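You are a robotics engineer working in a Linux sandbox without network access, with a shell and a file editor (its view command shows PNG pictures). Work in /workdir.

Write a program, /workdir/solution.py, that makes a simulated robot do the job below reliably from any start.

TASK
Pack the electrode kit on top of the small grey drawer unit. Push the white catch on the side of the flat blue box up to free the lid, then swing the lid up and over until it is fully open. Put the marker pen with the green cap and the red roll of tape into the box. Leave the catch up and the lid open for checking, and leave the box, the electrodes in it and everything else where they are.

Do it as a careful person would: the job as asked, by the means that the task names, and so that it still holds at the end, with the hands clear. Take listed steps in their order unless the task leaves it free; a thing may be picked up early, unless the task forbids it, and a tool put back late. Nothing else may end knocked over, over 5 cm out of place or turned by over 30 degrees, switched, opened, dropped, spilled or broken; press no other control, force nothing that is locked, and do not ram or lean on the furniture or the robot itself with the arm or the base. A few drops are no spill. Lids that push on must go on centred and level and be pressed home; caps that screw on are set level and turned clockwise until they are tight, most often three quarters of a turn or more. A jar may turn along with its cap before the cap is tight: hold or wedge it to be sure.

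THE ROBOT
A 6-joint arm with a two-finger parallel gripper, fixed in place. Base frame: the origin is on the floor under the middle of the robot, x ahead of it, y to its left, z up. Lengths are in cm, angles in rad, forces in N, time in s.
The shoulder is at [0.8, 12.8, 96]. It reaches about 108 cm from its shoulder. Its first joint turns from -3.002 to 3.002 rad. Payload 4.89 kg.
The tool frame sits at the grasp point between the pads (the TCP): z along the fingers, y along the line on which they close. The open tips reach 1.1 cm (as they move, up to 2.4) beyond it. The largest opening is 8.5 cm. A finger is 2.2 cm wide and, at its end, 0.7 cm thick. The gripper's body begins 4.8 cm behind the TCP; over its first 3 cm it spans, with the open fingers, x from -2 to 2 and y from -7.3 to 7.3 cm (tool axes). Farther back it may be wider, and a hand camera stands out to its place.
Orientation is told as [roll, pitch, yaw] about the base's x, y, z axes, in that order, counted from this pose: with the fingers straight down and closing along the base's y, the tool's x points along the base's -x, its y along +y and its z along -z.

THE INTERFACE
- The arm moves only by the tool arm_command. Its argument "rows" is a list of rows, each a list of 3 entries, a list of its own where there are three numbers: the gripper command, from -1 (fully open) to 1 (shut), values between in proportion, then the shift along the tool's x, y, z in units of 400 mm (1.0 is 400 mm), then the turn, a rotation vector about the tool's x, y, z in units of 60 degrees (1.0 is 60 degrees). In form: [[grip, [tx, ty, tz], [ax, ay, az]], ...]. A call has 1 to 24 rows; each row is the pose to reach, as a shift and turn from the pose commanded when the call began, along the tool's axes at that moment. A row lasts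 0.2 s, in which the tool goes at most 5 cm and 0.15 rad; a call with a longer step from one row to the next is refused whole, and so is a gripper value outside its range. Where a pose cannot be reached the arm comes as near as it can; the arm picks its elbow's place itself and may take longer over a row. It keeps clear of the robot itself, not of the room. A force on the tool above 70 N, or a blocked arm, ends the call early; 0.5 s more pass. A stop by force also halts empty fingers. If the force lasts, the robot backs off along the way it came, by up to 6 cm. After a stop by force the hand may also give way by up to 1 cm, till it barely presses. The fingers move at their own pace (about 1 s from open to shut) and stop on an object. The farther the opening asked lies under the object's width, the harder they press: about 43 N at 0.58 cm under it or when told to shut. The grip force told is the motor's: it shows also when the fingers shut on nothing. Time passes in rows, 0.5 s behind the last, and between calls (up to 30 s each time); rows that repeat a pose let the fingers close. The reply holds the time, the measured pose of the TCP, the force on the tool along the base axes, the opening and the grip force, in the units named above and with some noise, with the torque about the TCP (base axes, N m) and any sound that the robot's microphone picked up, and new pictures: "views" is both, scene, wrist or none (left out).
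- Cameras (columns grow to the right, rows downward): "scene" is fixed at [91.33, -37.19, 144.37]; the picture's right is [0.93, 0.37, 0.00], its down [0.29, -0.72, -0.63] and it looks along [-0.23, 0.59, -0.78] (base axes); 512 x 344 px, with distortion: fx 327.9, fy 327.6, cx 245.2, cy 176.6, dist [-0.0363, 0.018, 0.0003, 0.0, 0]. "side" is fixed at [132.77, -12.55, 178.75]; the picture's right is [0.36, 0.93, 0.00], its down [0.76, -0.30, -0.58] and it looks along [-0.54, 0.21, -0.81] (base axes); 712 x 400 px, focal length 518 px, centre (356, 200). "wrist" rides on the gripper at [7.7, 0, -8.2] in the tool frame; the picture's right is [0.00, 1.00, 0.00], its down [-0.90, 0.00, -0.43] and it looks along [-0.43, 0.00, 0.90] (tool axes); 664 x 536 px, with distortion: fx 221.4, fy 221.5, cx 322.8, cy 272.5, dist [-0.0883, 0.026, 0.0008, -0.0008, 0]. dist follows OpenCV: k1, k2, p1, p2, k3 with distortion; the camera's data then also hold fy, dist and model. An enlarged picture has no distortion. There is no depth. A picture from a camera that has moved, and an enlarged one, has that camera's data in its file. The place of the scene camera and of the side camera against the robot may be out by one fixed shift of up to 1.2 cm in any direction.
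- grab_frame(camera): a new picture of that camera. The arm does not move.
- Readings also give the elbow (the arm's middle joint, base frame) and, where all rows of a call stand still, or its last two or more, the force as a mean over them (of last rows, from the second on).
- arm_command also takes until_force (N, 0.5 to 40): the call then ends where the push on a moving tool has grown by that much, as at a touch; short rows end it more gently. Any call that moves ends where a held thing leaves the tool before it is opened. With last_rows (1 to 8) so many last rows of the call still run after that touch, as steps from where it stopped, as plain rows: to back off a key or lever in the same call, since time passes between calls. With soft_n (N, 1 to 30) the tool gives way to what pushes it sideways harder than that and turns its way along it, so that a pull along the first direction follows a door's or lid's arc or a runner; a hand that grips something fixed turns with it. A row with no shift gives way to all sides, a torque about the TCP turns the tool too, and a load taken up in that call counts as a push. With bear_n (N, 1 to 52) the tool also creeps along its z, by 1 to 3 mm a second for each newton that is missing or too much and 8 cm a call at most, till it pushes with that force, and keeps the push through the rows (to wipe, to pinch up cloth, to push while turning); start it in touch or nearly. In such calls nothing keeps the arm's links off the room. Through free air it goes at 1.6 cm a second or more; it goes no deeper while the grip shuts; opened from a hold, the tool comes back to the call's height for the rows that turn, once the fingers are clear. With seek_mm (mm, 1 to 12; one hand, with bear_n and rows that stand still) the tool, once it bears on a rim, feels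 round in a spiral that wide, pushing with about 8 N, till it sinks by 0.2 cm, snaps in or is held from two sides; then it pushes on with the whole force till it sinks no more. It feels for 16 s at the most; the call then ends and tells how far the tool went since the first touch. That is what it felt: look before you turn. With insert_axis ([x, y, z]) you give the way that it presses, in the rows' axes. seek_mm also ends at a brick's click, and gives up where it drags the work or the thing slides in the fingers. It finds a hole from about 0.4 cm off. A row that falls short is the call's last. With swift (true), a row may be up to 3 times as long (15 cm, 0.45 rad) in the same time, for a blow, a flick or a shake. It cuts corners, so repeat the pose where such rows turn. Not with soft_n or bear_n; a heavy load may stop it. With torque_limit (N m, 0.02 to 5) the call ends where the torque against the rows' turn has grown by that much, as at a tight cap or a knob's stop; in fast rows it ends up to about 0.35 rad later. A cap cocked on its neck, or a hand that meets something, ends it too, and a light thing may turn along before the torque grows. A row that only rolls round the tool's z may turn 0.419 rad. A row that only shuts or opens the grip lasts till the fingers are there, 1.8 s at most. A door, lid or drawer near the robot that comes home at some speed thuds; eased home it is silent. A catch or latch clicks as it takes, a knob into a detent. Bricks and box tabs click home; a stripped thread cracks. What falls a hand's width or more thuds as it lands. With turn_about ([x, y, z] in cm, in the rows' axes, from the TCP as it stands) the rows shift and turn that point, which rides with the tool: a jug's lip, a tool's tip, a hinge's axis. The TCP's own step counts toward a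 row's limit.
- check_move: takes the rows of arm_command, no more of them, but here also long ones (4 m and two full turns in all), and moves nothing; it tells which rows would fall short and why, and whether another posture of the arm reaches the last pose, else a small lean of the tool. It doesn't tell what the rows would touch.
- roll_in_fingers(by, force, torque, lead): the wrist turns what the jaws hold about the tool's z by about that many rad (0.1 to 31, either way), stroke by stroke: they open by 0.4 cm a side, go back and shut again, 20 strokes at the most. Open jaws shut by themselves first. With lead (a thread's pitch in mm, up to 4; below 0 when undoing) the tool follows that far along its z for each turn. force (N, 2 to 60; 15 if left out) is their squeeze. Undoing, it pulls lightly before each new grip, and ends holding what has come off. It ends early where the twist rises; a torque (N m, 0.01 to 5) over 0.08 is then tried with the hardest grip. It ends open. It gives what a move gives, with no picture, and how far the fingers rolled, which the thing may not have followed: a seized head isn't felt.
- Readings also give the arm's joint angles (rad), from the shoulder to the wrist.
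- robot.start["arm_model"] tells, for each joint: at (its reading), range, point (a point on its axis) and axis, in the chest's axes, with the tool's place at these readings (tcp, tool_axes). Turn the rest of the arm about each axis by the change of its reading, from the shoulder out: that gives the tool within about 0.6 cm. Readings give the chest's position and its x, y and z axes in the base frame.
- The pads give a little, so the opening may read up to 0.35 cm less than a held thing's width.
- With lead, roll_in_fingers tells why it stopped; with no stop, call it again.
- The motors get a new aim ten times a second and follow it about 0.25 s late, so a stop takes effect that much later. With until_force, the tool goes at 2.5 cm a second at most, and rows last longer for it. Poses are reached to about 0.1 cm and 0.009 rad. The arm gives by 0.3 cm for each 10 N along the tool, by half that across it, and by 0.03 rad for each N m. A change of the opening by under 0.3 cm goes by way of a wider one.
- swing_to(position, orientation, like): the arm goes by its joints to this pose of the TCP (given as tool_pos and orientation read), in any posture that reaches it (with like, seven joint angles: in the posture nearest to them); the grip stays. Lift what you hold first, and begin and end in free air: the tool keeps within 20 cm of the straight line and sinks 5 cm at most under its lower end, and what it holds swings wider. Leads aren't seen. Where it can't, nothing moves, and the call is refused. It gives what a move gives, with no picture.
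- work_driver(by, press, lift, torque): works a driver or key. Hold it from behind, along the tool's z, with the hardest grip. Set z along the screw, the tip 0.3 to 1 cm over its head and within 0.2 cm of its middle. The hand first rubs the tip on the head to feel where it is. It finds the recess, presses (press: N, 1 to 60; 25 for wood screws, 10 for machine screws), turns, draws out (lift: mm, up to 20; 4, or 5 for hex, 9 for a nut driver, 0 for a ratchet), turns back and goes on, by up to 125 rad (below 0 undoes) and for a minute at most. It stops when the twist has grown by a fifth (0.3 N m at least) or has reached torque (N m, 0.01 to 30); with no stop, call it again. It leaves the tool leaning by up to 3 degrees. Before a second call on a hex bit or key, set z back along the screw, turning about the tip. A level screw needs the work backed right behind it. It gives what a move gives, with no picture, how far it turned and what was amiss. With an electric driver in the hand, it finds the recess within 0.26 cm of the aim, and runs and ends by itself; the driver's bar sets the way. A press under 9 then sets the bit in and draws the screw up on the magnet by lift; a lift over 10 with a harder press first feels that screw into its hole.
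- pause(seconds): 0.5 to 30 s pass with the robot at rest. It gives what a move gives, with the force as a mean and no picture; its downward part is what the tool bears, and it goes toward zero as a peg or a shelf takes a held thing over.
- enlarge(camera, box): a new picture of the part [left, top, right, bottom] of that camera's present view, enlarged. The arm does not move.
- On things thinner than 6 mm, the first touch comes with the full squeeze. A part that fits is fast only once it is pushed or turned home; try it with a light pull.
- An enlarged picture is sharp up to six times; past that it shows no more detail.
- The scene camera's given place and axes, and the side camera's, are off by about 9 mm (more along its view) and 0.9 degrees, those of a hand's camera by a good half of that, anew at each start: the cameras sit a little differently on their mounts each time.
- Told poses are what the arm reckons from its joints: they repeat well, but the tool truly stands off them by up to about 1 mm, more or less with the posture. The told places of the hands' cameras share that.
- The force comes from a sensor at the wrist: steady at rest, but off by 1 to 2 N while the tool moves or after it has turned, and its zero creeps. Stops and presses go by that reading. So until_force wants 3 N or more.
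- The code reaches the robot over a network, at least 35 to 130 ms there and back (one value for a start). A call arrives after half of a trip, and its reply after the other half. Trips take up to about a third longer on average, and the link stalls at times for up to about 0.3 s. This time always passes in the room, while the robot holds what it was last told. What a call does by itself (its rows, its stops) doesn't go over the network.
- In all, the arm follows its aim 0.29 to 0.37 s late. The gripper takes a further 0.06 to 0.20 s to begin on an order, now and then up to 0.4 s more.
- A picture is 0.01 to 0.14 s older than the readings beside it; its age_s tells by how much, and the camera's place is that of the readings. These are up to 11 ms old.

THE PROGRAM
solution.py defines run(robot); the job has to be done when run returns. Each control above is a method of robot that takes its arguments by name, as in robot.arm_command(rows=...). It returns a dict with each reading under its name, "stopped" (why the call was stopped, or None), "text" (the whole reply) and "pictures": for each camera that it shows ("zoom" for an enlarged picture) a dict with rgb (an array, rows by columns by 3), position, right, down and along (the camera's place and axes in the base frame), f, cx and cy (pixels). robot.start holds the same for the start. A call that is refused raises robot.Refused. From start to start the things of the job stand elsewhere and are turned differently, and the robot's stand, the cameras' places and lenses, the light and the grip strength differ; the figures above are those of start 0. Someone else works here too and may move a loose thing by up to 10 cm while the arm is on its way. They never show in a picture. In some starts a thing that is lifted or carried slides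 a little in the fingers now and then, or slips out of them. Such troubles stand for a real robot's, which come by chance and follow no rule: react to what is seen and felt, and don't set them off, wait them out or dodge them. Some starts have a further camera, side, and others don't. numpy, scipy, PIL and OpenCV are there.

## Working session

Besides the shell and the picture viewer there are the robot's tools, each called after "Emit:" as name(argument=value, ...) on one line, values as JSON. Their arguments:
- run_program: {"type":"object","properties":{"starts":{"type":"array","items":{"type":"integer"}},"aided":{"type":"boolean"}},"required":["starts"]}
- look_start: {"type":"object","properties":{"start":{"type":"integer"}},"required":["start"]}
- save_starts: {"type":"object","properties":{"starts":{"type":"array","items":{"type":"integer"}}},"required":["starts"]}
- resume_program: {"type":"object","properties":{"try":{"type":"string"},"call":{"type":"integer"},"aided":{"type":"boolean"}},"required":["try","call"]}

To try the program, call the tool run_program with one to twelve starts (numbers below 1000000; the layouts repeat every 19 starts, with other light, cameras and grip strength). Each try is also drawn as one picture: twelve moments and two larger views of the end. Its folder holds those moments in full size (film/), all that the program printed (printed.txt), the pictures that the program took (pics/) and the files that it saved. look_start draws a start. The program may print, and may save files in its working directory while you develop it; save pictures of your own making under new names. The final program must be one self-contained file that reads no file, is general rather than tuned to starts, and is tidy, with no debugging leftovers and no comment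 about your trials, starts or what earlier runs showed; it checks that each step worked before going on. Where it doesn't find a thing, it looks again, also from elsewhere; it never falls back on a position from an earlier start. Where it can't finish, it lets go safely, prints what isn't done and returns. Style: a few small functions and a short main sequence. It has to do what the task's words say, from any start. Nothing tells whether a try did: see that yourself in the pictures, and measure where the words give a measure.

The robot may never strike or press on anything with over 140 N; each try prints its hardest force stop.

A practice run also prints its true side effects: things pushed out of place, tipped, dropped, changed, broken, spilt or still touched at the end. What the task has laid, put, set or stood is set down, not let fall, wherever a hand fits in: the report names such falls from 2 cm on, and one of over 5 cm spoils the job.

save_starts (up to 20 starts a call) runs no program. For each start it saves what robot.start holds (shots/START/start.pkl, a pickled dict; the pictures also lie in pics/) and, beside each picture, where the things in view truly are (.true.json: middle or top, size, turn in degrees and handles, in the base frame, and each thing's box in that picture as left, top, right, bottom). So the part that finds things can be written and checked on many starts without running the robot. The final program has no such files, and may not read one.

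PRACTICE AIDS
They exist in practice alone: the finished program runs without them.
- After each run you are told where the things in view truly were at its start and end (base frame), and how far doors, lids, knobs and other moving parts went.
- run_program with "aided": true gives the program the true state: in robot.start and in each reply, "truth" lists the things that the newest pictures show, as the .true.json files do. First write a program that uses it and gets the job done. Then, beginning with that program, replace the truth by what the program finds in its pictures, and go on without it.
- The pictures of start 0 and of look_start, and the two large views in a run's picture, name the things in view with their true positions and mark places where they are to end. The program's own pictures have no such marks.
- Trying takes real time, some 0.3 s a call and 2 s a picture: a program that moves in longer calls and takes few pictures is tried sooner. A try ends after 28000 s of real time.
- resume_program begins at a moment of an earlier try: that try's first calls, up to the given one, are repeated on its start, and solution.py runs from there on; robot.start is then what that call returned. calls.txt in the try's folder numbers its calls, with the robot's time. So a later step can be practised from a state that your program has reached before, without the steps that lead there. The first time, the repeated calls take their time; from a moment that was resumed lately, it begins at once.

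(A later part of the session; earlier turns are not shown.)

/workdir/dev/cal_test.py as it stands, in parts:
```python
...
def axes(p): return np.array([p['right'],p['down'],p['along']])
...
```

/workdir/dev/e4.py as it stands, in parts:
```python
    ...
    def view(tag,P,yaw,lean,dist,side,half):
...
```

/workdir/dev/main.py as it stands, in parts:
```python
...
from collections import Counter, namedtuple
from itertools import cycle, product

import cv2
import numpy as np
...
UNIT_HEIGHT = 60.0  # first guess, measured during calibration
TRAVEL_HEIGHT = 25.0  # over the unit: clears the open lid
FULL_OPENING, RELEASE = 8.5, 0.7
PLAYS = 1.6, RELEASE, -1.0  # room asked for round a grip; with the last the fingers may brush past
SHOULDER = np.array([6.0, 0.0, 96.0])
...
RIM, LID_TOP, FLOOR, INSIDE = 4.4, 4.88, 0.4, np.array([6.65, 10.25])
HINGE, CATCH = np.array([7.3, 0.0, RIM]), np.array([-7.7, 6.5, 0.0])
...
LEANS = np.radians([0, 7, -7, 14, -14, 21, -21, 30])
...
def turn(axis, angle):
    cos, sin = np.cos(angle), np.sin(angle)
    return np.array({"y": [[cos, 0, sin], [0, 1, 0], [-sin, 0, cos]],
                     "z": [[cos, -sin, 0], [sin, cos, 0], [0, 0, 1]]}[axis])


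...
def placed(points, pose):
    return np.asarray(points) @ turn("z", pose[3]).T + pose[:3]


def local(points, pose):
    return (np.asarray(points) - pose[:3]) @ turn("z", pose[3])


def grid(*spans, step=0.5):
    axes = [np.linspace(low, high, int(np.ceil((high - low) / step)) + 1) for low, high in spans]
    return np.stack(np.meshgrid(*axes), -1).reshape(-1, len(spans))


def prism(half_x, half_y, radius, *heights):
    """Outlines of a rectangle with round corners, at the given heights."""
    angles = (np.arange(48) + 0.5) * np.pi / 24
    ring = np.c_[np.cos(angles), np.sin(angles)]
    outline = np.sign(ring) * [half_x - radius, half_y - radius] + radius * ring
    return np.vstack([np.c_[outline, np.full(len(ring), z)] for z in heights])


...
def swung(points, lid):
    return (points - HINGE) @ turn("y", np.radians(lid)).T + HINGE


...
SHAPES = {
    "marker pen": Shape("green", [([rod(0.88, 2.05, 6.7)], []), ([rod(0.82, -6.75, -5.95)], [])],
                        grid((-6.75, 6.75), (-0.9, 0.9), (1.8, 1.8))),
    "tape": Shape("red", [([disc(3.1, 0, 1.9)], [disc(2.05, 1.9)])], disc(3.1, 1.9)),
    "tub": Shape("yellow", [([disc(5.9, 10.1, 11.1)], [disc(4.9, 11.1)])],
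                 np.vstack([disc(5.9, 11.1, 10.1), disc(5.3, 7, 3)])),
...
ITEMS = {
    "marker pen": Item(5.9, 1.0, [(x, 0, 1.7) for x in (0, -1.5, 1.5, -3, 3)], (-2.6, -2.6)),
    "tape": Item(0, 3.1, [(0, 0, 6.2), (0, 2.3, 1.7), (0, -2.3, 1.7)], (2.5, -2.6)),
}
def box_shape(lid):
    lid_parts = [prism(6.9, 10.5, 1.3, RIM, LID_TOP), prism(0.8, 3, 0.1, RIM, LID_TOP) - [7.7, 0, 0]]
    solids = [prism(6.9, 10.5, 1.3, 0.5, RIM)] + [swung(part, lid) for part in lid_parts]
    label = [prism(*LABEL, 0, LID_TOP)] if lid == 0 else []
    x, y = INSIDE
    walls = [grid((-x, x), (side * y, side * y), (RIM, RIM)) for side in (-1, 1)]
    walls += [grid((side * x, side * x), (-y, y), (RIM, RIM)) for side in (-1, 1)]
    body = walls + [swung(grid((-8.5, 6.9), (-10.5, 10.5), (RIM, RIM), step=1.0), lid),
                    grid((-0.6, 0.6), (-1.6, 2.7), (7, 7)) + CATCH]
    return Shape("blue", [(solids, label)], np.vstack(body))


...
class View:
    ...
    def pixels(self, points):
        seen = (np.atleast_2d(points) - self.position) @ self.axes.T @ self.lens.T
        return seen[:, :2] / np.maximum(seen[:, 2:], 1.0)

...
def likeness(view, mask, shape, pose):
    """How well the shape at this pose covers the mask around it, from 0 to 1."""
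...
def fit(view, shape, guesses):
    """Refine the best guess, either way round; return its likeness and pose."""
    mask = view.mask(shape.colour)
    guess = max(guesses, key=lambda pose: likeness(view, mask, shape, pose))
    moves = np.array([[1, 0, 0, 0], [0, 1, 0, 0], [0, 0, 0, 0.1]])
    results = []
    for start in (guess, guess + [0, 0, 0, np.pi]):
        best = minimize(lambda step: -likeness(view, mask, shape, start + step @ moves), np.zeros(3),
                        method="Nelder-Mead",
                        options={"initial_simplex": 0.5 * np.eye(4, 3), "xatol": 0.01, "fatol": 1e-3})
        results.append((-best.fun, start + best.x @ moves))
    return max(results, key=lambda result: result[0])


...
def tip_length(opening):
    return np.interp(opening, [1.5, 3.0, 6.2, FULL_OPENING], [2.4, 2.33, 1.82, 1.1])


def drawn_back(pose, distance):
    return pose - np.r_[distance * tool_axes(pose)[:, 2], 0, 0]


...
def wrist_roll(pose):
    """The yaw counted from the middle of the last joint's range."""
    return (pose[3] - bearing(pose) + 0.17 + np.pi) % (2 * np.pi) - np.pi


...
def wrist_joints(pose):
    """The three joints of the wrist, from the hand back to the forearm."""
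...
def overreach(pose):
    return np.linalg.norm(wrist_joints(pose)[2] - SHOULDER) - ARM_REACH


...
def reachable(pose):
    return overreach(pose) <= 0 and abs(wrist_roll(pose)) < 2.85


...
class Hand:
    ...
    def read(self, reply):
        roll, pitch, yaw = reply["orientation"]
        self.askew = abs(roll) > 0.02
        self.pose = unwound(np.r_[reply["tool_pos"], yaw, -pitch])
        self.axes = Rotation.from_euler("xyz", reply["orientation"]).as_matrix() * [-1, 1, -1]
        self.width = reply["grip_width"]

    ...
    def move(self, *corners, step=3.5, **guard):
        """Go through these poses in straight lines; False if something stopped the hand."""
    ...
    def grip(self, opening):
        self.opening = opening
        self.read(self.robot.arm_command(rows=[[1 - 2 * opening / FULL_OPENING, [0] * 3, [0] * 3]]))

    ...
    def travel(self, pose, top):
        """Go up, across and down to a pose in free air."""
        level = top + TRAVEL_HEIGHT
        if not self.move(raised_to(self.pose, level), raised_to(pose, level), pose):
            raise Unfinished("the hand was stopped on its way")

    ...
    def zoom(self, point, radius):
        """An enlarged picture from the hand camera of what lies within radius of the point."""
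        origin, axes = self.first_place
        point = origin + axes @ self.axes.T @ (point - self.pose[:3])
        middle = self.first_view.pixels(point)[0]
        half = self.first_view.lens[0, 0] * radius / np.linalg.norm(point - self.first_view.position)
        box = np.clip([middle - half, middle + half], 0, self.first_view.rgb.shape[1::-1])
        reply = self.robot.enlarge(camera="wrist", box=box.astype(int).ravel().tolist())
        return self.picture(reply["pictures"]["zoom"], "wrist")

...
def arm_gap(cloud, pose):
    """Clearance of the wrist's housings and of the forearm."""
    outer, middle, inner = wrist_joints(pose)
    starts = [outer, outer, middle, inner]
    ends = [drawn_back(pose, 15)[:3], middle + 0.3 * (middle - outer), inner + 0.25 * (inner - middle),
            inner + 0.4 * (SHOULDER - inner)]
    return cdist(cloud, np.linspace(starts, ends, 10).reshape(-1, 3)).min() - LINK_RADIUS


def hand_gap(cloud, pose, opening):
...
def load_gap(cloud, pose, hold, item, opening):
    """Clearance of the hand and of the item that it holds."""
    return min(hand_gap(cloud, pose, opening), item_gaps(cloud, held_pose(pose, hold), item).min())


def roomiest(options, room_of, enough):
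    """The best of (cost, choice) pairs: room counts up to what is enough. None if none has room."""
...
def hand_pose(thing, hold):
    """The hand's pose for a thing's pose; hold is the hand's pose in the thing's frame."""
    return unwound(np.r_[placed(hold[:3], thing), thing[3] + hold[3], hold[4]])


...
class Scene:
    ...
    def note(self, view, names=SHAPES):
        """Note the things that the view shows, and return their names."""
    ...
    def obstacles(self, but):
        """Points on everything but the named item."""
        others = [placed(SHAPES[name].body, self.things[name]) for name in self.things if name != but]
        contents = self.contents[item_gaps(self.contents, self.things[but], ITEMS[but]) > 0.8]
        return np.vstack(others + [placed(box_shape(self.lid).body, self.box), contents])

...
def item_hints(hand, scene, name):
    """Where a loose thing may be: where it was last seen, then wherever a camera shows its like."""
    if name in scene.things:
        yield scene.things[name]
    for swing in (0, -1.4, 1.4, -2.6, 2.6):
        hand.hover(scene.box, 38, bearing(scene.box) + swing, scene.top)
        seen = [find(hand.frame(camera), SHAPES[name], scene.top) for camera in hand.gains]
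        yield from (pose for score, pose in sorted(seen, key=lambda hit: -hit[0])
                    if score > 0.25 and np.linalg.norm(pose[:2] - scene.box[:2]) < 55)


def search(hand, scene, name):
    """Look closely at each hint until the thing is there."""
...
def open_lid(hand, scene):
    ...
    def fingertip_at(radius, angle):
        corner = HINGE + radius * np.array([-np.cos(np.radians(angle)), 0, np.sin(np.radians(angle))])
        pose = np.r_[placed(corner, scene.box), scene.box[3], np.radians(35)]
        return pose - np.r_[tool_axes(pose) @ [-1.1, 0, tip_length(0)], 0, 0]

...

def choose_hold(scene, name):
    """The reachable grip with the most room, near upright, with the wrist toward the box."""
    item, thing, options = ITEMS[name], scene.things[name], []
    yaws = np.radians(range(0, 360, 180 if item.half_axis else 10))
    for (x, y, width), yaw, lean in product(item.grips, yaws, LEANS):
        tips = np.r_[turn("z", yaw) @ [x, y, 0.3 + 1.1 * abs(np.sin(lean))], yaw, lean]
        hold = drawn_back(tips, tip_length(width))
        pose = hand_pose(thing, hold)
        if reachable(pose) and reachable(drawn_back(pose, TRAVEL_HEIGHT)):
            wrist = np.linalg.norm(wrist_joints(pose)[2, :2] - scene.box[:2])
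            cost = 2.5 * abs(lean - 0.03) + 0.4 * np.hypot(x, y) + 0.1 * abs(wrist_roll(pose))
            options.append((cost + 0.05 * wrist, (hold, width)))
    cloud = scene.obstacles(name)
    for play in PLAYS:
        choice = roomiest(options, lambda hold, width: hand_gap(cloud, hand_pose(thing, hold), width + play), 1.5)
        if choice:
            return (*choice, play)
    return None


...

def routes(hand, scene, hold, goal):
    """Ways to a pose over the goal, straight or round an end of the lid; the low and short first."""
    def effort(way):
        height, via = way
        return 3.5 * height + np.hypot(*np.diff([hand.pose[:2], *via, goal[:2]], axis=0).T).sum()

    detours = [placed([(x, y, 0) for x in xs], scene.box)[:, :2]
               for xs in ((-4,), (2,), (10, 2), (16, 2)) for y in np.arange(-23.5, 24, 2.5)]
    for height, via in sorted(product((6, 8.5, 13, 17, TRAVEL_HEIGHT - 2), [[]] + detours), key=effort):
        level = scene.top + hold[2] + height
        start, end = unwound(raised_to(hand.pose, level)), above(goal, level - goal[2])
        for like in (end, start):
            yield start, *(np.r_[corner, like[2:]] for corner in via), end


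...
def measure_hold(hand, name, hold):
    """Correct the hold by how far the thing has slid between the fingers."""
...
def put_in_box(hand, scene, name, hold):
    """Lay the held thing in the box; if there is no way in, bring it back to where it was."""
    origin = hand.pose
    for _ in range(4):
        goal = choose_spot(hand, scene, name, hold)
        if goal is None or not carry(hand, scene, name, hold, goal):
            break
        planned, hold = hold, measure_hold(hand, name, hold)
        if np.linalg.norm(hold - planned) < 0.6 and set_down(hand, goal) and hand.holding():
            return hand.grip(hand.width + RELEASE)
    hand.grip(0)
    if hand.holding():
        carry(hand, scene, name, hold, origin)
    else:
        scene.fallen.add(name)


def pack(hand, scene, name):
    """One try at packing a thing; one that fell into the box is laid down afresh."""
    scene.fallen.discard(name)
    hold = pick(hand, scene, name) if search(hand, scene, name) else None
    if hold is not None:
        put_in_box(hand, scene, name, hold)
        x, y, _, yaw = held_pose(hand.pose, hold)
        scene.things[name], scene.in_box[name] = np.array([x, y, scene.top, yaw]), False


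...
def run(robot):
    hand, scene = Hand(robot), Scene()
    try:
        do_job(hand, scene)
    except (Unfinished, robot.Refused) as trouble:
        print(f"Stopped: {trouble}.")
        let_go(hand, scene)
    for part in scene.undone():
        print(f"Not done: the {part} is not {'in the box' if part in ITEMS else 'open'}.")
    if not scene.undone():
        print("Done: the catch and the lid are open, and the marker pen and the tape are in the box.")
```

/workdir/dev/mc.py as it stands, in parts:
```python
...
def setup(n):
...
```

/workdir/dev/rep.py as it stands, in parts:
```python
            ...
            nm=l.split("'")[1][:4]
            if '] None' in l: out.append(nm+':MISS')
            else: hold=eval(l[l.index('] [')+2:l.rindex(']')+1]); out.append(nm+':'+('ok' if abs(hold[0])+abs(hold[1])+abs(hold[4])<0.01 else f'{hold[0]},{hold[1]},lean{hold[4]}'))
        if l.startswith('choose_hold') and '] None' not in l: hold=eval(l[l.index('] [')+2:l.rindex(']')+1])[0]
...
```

```bash
cd /workdir && cp dev/main.py dev/main_v4.py && python3 - <<'E'
s=open('dev/main.py').read()
def rep(a,b):
    global s
    assert s.count(a)==1,(s.count(a),a)
    s=s.replace(a,b)
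rep('''    lid_parts = [prism(6.9, 10.5, 1.3, RIM, LID_TOP), prism(0.8, 3, 0.1, RIM, LID_TOP) - [7.7, 0, 0]]
    solids = [prism(6.9, 10.5, 1.3, 0.5, RIM)] + [swung(part, lid) for part in lid_parts]
''','''    plate, tab = prism(6.9, 10.5, 1.3, RIM, LID_TOP), prism(0.8, 3, 0.1, RIM, LID_TOP) - [7.7, 0, 0]
    solids = [prism(6.9, 10.5, 1.3, 0.5, RIM), swung(plate, lid), swung(tab, lid)]
''')
rep('''    results = []
    for start in (guess, guess + [0, 0, 0, np.pi]):
        best = minimize(lambda step: -likeness(view, mask, shape, start + step @ moves), np.zeros(3),
                        method="Nelder-Mead",
                        options={"initial_simplex": 0.5 * np.eye(4, 3), "xatol": 0.01, "fatol": 1e-3})
''','''    options, results = {"initial_simplex": 0.5 * np.eye(4, 3), "xatol": 0.01, "fatol": 1e-3}, []
    for start in (guess, guess + [0, 0, 0, np.pi]):
        best = minimize(lambda step: -likeness(view, mask, shape, start + step @ moves),
                        np.zeros(3), method="Nelder-Mead", options=options)
''')
rep('''        origin, axes = self.first_place
        point = origin + axes @ self.axes.T @ (point - self.pose[:3])
        middle = self.first_view.pixels(point)[0]
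        half = self.first_view.lens[0, 0] * radius / np.linalg.norm(point - self.first_view.position)
        box = np.clip([middle - half, middle + half], 0, self.first_view.rgb.shape[1::-1])
''','''        view, (origin, axes) = self.first_view, self.first_place
        point = origin + axes @ self.axes.T @ (point - self.pose[:3])
        middle = view.pixels(point)[0]
        half = view.lens[0, 0] * radius / np.linalg.norm(point - view.position)
        box = np.clip([middle - half, middle + half], 0, view.rgb.shape[1::-1])
''')
rep('''    ends = [drawn_back(pose, 15)[:3], middle + 0.3 * (middle - outer), inner + 0.25 * (inner - middle),
            inner + 0.4 * (SHOULDER - inner)]
''','''    ends = [drawn_back(pose, 15)[:3], middle + 0.3 * (middle - outer),
            inner + 0.25 * (inner - middle), inner + 0.4 * (SHOULDER - inner)]
''')
rep('''        others = [placed(SHAPES[name].body, self.things[name]) for name in self.things if name != but]
''','''        others = [placed(SHAPES[name].body, at) for name, at in self.things.items() if name != but]
''')
rep('''        corner = HINGE + radius * np.array([-np.cos(np.radians(angle)), 0, np.sin(np.radians(angle))])
''','''        corner = swung(HINGE - [radius, 0, 0], angle)
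''')
a=s.index("def choose_hold("); b=s.index("def routes(")
s=s[:a]+'''def holds(scene, name):
    """The grips within reach; near upright and with the wrist toward the box costs least."""
    item = ITEMS[name]
    yaws = np.radians(range(0, 360, 180 if item.half_axis else 10))
    for (x, y, width), yaw, lean in product(item.grips, yaws, LEANS):
        tips = np.r_[turn("z", yaw) @ [x, y, 0.3 + 1.1 * abs(np.sin(lean))], yaw, lean]
        hold = drawn_back(tips, tip_length(width))
        pose = hand_pose(scene.things[name], hold)
        if reachable(pose) and reachable(drawn_back(pose, TRAVEL_HEIGHT)):
            wrist = np.linalg.norm(wrist_joints(pose)[2, :2] - scene.box[:2])
            cost = 2.5 * abs(lean - 0.03) + 0.4 * np.hypot(x, y) + 0.1 * abs(wrist_roll(pose))
            yield cost + 0.05 * wrist, (hold, width)


def choose_hold(scene, name):
    """The best grip with as much play as there is room for: (hold, width, play) or None."""
    def room(hold, width):
        return hand_gap(cloud, hand_pose(scene.things[name], hold), width + play)

    cloud, options = scene.obstacles(name), list(holds(scene, name))
    for play in PLAYS:
        if choice := roomiest(options, room, 1.5):
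            return *choice, play
    return None


def aim(hand, scene, name, hold):
    """Look from just over the grip; return the corrected pose, or None if the thing has gone."""
    before = scene.things[name]
    hand.opening = FULL_OPENING
    hand.travel(drawn_back(hand_pose(before, hold), 12), scene.top)
    if name not in scene.note(hand.zoom(before[:3], 11), [name]):
        return None
    if not ITEMS[name].half_axis:
        scene.things[name][3] = before[3]
    pose = hand_pose(scene.things[name], hold)
    return pose if np.all(np.abs(pose - hand_pose(before, hold)) < [2, 2, 2, 0.3, 1]) else None


def pick(hand, scene, name, hold, width, play):
    """Grip the thing; True if its width and its place between the fingers are as planned."""
    pose, opening = aim(hand, scene, name, hold), width + max(play, RELEASE)
    if pose is None or hand_gap(scene.obstacles(name), pose, width + play - 0.3) < 0.1:
        return False
    hand.grip(opening)
    if hand.move(drawn_back(pose, 6)) and hand.move(pose, step=0.5, until_force=6):
        hand.grip(0)
        if abs(hand.width - width) < 0.5 and dist(measure_hold(hand, name, hold), hold) < 1:
            return True
        hand.grip(opening)
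    return False


def choose_spot(hand, scene, name, hold):
    """A hand pose that lays the held thing on free floor in the box, near its favoured place."""
    def room(pose):
        return load_gap(cloud, pose, hold, item, hand.width + RELEASE)

    item, cloud, options = ITEMS[name], scene.obstacles(name), []
    yaws = np.radians([90, -90]) if item.half_axis else np.radians(range(0, 360, 30)) - hold[3]
    for (x, y), yaw in product(item.spot + grid((-6, 6), (-4, 4)), yaws):
        spot = np.array([x, y, FLOOR, yaw])
        if np.all(np.abs(placed(SHAPES[name].body, spot)[:, :2]) < INSIDE):
            pose = hand_pose(np.r_[placed(spot[:3], scene.box), scene.box[3] + yaw], hold)
            cost = 0.2 * dist((x, y), item.spot) + 0.05 * abs(pose[3] - hand.pose[3])
            options += [(cost, (pose,))] if reachable(pose) else []
    choice = roomiest(options, room, 0.4)
    return choice and choice[0]


'''+s[b:]
rep('''    """Ways to a pose over the goal, straight or round an end of the lid; the low and short first."""''','''    """Ways to a pose over the goal, straight or round an end of the lid; low and short first."""''')
rep("product((6, 8.5, 13, 17, TRAVEL_HEIGHT - 2), [[]] + detours)","product(CARRY_HEIGHTS, [[]] + detours)")
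rep("TRAVEL_HEIGHT = 25.0  # over the unit: clears the open lid\n","TRAVEL_HEIGHT = 25.0  # over the unit: clears the open lid\nCARRY_HEIGHTS = 6.0, 8.5, 13.0, 17.0, 23.0\n")
rep("np.linalg.norm(hold - planned) < 0.6","dist(hold, planned) < 0.6")
rep("np.linalg.norm(pose[:2] - scene.box[:2]) < 55","dist(pose[:2], scene.box[:2]) < 55")
rep("np.linalg.norm(wrist_joints(pose)[2, :2] - scene.box[:2])","dist(wrist_joints(pose)[2, :2], scene.box[:2])")
rep("np.linalg.norm(wrist_joints(pose)[2] - SHOULDER)","dist(wrist_joints(pose)[2], SHOULDER)")
rep("np.linalg.norm(point - view.position)","dist(point, view.position)")
rep("from itertools import cycle, product\n","from itertools import cycle, product\nfrom math import dist\n")
rep('''    hold = pick(hand, scene, name) if search(hand, scene, name) else None
    if hold is not None:
        put_in_box(hand, scene, name, hold)
''','''    choice = search(hand, scene, name) and choose_hold(scene, name)
    if choice and pick(hand, scene, name, *choice):
        hold = choice[0]
        put_in_box(hand, scene, name, hold)
''')
rep('''"Done: the catch and the lid are open, and the marker pen and the tape are in the box."''','''"Done: the catch and the lid are open; the marker pen and the tape are in the box."''')
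open('dev/main.py','w').write(s)
r=open('dev/rep.py').read()
r=r.replace("""            if '] None' in l: out.append(nm+':MISS')
            else: hold=eval(l[l.index('] [')+2:l.rindex(']')+1]); out""","""            if '] None' in l or '] False' in l: out.append(nm+':MISS')
            else: out""")
open('dev/rep.py','w').write(r)
E
awk 'length>100{print FNR": "$0}' dev/main.py; cd dev; python3 - <<'E'
from main import *
for a in (-7.5,0,30,102): print(np.abs(swung(HINGE-[14,0,0],a)-(HINGE+14*np.array([-np.cos(np.radians(a)),0,np.sin(np.radians(a))]))).max())
E
(OMP_NUM_THREADS=1 python3 mc.py 3 5 0 1 2 3 4 5 6 7 8 > mc_a.txt 2>&1 & OMP_NUM_THREADS=1 python3 mc.py 3 5 9 10 11 12 13 14 15 16 17 18 > mc_b.txt 2>&1; wait); cat mc_a.txt mc_b.txt | grep -v " z13"
```

```text
0.0
0.0
0.0
0.0
2 mark 1 [70.9 -4.9] NOHOLD 0.2s
3 tape 1 [105.4  13.1] NOHOLD 0.2s
3 tape 2 [101.4  14.5] h2.5/l-21/w1.7/p1.6 gap1.6 spot2.5,-2.6 z23 n3 3.3s
2 54
16 mark 1 [69.9  8.2] h0.0/l0/w1.7/p0.7 gap0.2 spot-2.1,-2.6 z8 n2 0.3s
17 mark 2 [78.3  3.6] h0.0/l0/w1.7/p-1.0 gap0.2 spot-2.1,-2.6 z6 n2 0.4s
18 mark 1 [71.1 -1.6] h4.2/l30/w1.7/p1.6 gap1.4 spot-1.6,-2.6 EDGE-0.1 z6 n4 0.4s
18 tape 0 [ 82.7 -14.8] h0.0/l0/w6.2/p1.6 gap2.0 spot2.5,-2.6 EDGE0.5 z6 n4 1.4s
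18 tape 1 [ 74.7 -12.2] h0.0/l0/w6.2/p1.6 gap1.7 spot2.5,-2.6 EDGE0.5 z6 n4 1.1s
18 tape 2 [84.1 -9. ] h0.7/l21/w6.2/p1.6 gap1.9 spot2.5,-2.6 EDGE1.2 z6 n4 1.5s
5 60
```

```bash
cd /workdir/dev && cat > t3.py <<'E'
import main,mc
from main import *
for leans in ([0,7,-7,14,-14,21,-21,30],[0,7,-7,14,-14,21,-21,28,-28,35,-35]):
    main.LEANS=np.radians(leans); print(leans)
    for x in (99,101.5,104,106):
        row=[]
        for y in (3,6,9,12,15):
            sc,unit,room=mc.setup(3); sc.things['marker pen']=np.r_[placed([-2.6,-2.6,0],sc.box),sc.box[3]+np.pi/2]
            sc.things['tape'][:2]=x,y; u=local([x,y,60],unit)
            if abs(u[0])>18.5: row.append('   off  '); continue
            c=choose_hold(sc,'tape'); row.append('  none  ' if c is None else f'{np.degrees(c[0][4]):3.0f}/{c[2]:4.1f}')
        print(x,*row)
E
OMP_NUM_THREADS=1 python3 t3.py
```

```text
[0, 7, -7, 14, -14, 21, -21, 30]
99   none     none   -14/ 1.6  -7/ 1.6  -7/ 1.6
101.5   none     none   -14/ 1.6 -14/ 1.6 -21/ 1.6
104    off     none   -21/ 1.6   none     none  
106    off      off     none     none     none  
[0, 7, -7, 14, -14, 21, -21, 28, -28, 35, -35]
99   none     none   -14/ 1.6  -7/ 1.6  -7/ 1.6
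101.5   none     none   -14/ 1.6 -14/ 1.6 -21/ 1.6
104    off     none   -21/ 1.6 -28/ 1.6 -35/ 1.6
106    off      off   -28/ 1.6 -28/ 1.6 -35/ 1.6
```

```bash
cd /workdir && sed -i 's/^LEANS = .*/LEANS = np.radians([0, 7, -7, 14, -14, 21, -21, 28, -28])/' dev/main.py && cat > dev/force.py <<'E'


# ---- development: force steep grips
_holds0=holds
def holds(scene,name):
    all_=list(_holds0(scene,name))
    want=28 if name=='marker pen' or abs(scene.box[1]-23)<1.5 else 21
    sel=[o for o in all_ if abs(abs(np.degrees(o[1][0][4]))-want)<1 and o[1][1]<2]
    return sel or all_
E
cat dev/main.py dev/force.py dev/shim.py > solution.py && python3 -c "import solution"
```

```text
(no output)
```

Emit:
run_program(starts=[3,10,6], aided=true)

```text
start 3: the program ran to its end; ended at 182 s after 88 calls; force stops 0; side effects: none; picture: runs/018_start3/film.png
truly, at the start (base frame, cm): electrode box catch middle [75.2, 33.0, 65.6], turned to -0.0 degrees (shut 0.0, open 90.0); electrode box lid middle [76.2, 23.2, 64.6], turned to -0.0 degrees (shut 0.0, open 105.0); marker pen middle [59.0, 7.1, 60.9], turned -45.0 degrees; electrode box middle [75.7, 23.7, 62.5], turned 47.0 degrees; insulating tape middle [97.4, 8.6, 60.9], turned 153.0 degrees
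truly, at the end (base frame, cm): electrode box catch middle [75.5, 33.1, 65.6], turned to 89.1 degrees (shut 0.0, open 90.0); electrode box lid middle [83.5, 16.5, 71.4], turned to 105.0 degrees (shut 0.0, open 105.0); marker pen middle [73.6, 22.3, 61.3], turned -133.0 degrees; electrode box middle [76.1, 23.4, 62.5], turned 47.0 degrees; insulating tape middle [97.4, 8.6, 60.9], turned 153.0 degrees; snap electrode middle [80.7, 27.5, 60.8], turned 47.0 degrees; snap electrode middle [78.3, 29.5, 60.8], turned 47.0 degrees; snap electrode middle [83.1, 25.6, 60.8], turned 47.0 degrees; snap electrode middle [80.4, 30.7, 60.8], turned 47.0 degrees; snap electrode middle [82.8, 28.7, 60.8], turned 47.0 degrees; snap electrode middle [85.2, 26.8, 60.8], turned 47.0 degrees; stapler arm middle [97.4, 23.9, 64.1], turned to -0.0 degrees (shut 0.0, open 9.0); lid middle [90.4, -0.1, 70.6], turned -45.0 degrees; stapler middle [97.5, 24.0, 61.6], turned -135.0 degrees; washing soda tub middle [90.4, -0.1, 65.4], turned -45.0 degrees; top drawer unit drawer middle [81.5, 8.0, 50.3], slid to 0.0 (shut 0.0, open 45.5)
truly, parts that move: electrode box catch turns from 0 (shut) to 90 (open) degrees: -0 at the start, -0 to 89.1 on the way, 89.1 at the end; electrode box lid turns from 0 (shut) to 105 (open) degrees: -0 at the start, -0 to 105 on the way, 105 at the end; stapler arm turns from 0 (shut) to 9 (open) degrees: -0 at the start, -0 to -0 on the way, -0 at the end; top drawer unit drawer slides from 0 (shut) to 455 (open) mm: 0 at the start, 0 to 0 on the way, 0 at the end; middle drawer unit drawer slides from 0 (shut) to 455 (open) mm: 0 at the start, 0 to 0 on the way, 0 at the end
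Not done: the tape is not in the box.

start 10: the program crashed; ended at 116 s after 52 calls; force stops 1, the hardest at 94 N; side effects: pen pot was pushed out of place; filed card was pushed out of place; picture: runs/018_start10/film.png
truly, at the start (base frame, cm): electrode box catch middle [56.5, -45.9, 65.6], turned to -0.0 degrees (shut 0.0, open 90.0); electrode box lid middle [57.2, -55.8, 64.6], turned to -0.0 degrees (shut 0.0, open 105.0); marker pen middle [48.4, -37.1, 60.9], turned -84.0 degrees; electrode box middle [56.7, -55.3, 62.5], turned 45.0 degrees; insulating tape middle [48.3, -80.5, 60.9], turned 152.0 degrees; lid middle [43.1, -70.0, 70.6], turned -135.0 degrees
truly, at the end (base frame, cm): electrode box catch middle [56.8, -46.0, 65.6], turned to 88.8 degrees (shut 0.0, open 90.0); electrode box lid middle [64.3, -62.8, 71.4], turned to 105.0 degrees (shut 0.0, open 105.0); marker pen middle [54.9, -56.6, 61.3], turned -134.0 degrees; electrode box middle [57.1, -55.7, 62.5], turned 46.0 degrees; insulating tape middle [48.3, -80.5, 60.9], turned 152.0 degrees; filed card middle [34.0, -99.2, 80.7], turned -109.0 degrees; lid middle [43.1, -70.0, 70.6], turned -135.0 degrees; filed card middle [40.5, -103.2, 80.5], turned -128.0 degrees; letter tray middle [28.3, -101.0, 83.2], turned -128.0 degrees; washing soda tub middle [43.1, -70.0, 65.4], turned -135.0 degrees; stapler arm middle [67.1, -77.0, 64.1], turned to -0.0 degrees (shut 0.0, open 9.0); stapler middle [67.2, -77.1, 61.6], turned 135.0 degrees; pen pot middle [5.5, -104.9, 85.0], turned -136.0 degrees; top drawer unit drawer middle [46.9, -56.8, 50.3], slid to 0.0 (shut 0.0, open 45.5); snap electrode middle [64.2, -53.7, 60.8], turned 46.0 degrees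; snap electrode middle [61.8, -51.7, 60.8], turned 46.0 degrees
truly, parts that move: electrode box catch turns from 0 (shut) to 90 (open) degrees: -0 at the start, -0 to 88.8 on the way, 88.8 at the end; electrode box lid turns from 0 (shut) to 105 (open) degrees: -0 at the start, -0 to 105 on the way, 105 at the end; stapler arm turns from 0 (shut) to 9 (open) degrees: -0 at the start, -0 to -0 on the way, -0 at the end; top drawer unit drawer slides from 0 (shut) to 455 (open) mm: 0 at the start, 0 to 0 on the way, 0 at the end; middle drawer unit drawer slides from 0 (shut) to 455 (open) mm: 0 at the start, 0 to 0 on the way, 0 at the end
Stopped: the hand was stopped on its way.
Traceback (most recent call last):
  File "solution.py", line 746, in run
    do_job(hand, scene)
    ~~~~~~^^^^^^^^^^^^^
  File "solution.py", line 738, in do_job
    pack(hand, scene, part)
    ~~~~^^^^^^^^^^^^^^^^^^^
  File "solution.py", line 701, in pack
    if choice and pick(hand, scene, name, *choice):
                  ~~~~^^^^^^^^^^^^^^^^^^^^^^^^^^^^
  File "solution.py", line 796, in g
    t=_time.process_time(); out=f(*a,**k); dt=_time.process_time()-t
                                ~^^^^^^^^
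  File "solution.py", line 607, in pick
    pose, opening = aim(hand, scene, name, hold), width + max(play, RELEASE)
                    ~~~^^^^^^^^^^^^^^^^^^^^^^^^^
  File "solution.py", line 596, in aim
    hand.travel(drawn_back(hand_pose(before, hold), 12), scene.top)
    ~~~~~~~~~~~^^^^^^^^^^^^^^^^^^^^^^^^^^^^^^^^^^^^^^^^^^^^^^^^^^^^
  File "solution.py", line 324, in travel
    raise Unfinished("the hand was stopped on its way")
<run_path>.Unfinished: the hand was stopped on its way

During handling of the above exception, another exception occurred:

Traceback (most recent call last):
  File "solution.py", line 813, in run
    try: _run(_Spy(robot))
         ~~~~^^^^^^^^^^^^^
  File "solution.py", line 749, in run
    let_go(hand, scene)
    ~~~~~~^^^^^^^^^^^^^
  File "solution.py", line 713, in let_go
    hand.move(raised_to(hand.pose, scene.top + TRAVEL_HEIGHT))
    ~~~~~~~~~^^^^^^^^^^^^^^^^^^^^^^^^^^^^^^^^^^^^^^^^^^^^^^^^^
  File "solution.py", line 307, in move
    reply = self.robot.arm_command(rows=rows, **guard)
  File "solution.py", line 786, in g
    r=f(**kw); s.n+=1; s._truth(r)
Refused: row 1 steps farther than a row can; nothing moved

start 6: the program ran to its end; ended at 138 s after 65 calls; force stops 0; side effects: none; picture: runs/018_start6/film.png
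truly, at the start (base frame, cm): electrode box catch middle [68.2, 11.4, 65.6], turned to -0.0 degrees (shut 0.0, open 90.0); electrode box lid middle [78.1, 11.5, 64.6], turned to -0.0 degrees (shut 0.0, open 105.0); marker pen middle [67.9, -5.2, 60.9], turned 128.0 degrees; electrode box middle [77.5, 11.0, 62.5], turned 131.0 degrees; insulating tape middle [82.0, -15.3, 60.9], turned -46.0 degrees
truly, at the end (base frame, cm): electrode box catch middle [68.2, 11.6, 65.6], turned to 88.6 degrees (shut 0.0, open 90.0); electrode box lid middle [85.4, 18.0, 71.4], turned to 105.0 degrees (shut 0.0, open 105.0); marker pen middle [78.8, 9.0, 61.3], turned 132.0 degrees; electrode box middle [77.9, 11.3, 62.5], turned 132.0 degrees; insulating tape middle [81.9, 11.9, 61.3], turned 44.0 degrees; lid middle [95.0, -2.6, 70.6], turned -45.0 degrees; snap electrode middle [74.2, 16.3, 60.8], turned 132.0 degrees; snap electrode middle [72.0, 14.1, 60.8], turned 132.0 degrees; snap electrode middle [76.3, 18.5, 60.8], turned 132.0 degrees; snap electrode middle [71.0, 16.3, 60.8], turned 132.0 degrees; snap electrode middle [73.1, 18.5, 60.8], turned 132.0 degrees; snap electrode middle [75.3, 20.7, 60.8], turned 132.0 degrees; washing soda tub middle [95.0, -2.6, 65.4], turned -45.0 degrees; stapler arm middle [101.9, 21.3, 64.1], turned to -0.0 degrees (shut 0.0, open 9.0); stapler middle [102.0, 21.4, 61.6], turned -135.0 degrees; top drawer unit drawer middle [85.0, 4.4, 50.3], slid to 0.0 (shut 0.0, open 45.5)
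truly, parts that move: electrode box catch turns from 0 (shut) to 90 (open) degrees: -0 at the start, -0 to 88.7 on the way, 88.6 at the end; electrode box lid turns from 0 (shut) to 105 (open) degrees: -0 at the start, -0 to 105 on the way, 105 at the end; stapler arm turns from 0 (shut) to 9 (open) degrees: -0 at the start, -0 to -0 on the way, -0 at the end; top drawer unit drawer slides from 0 (shut) to 455 (open) mm: 0 at the start, 0 to 0 on the way, 0 at the end; middle drawer unit drawer slides from 0 (shut) to 455 (open) mm: 0 at the start, 0 to 0 on the way, 0 at the end; left supply cupboard door turns from 0 (shut) to 108 (open) degrees: 0 at the start, 0 to 0 on the way, 0 at the end
Done: the catch and the lid are open; the marker pen and the tape are in the box.
```

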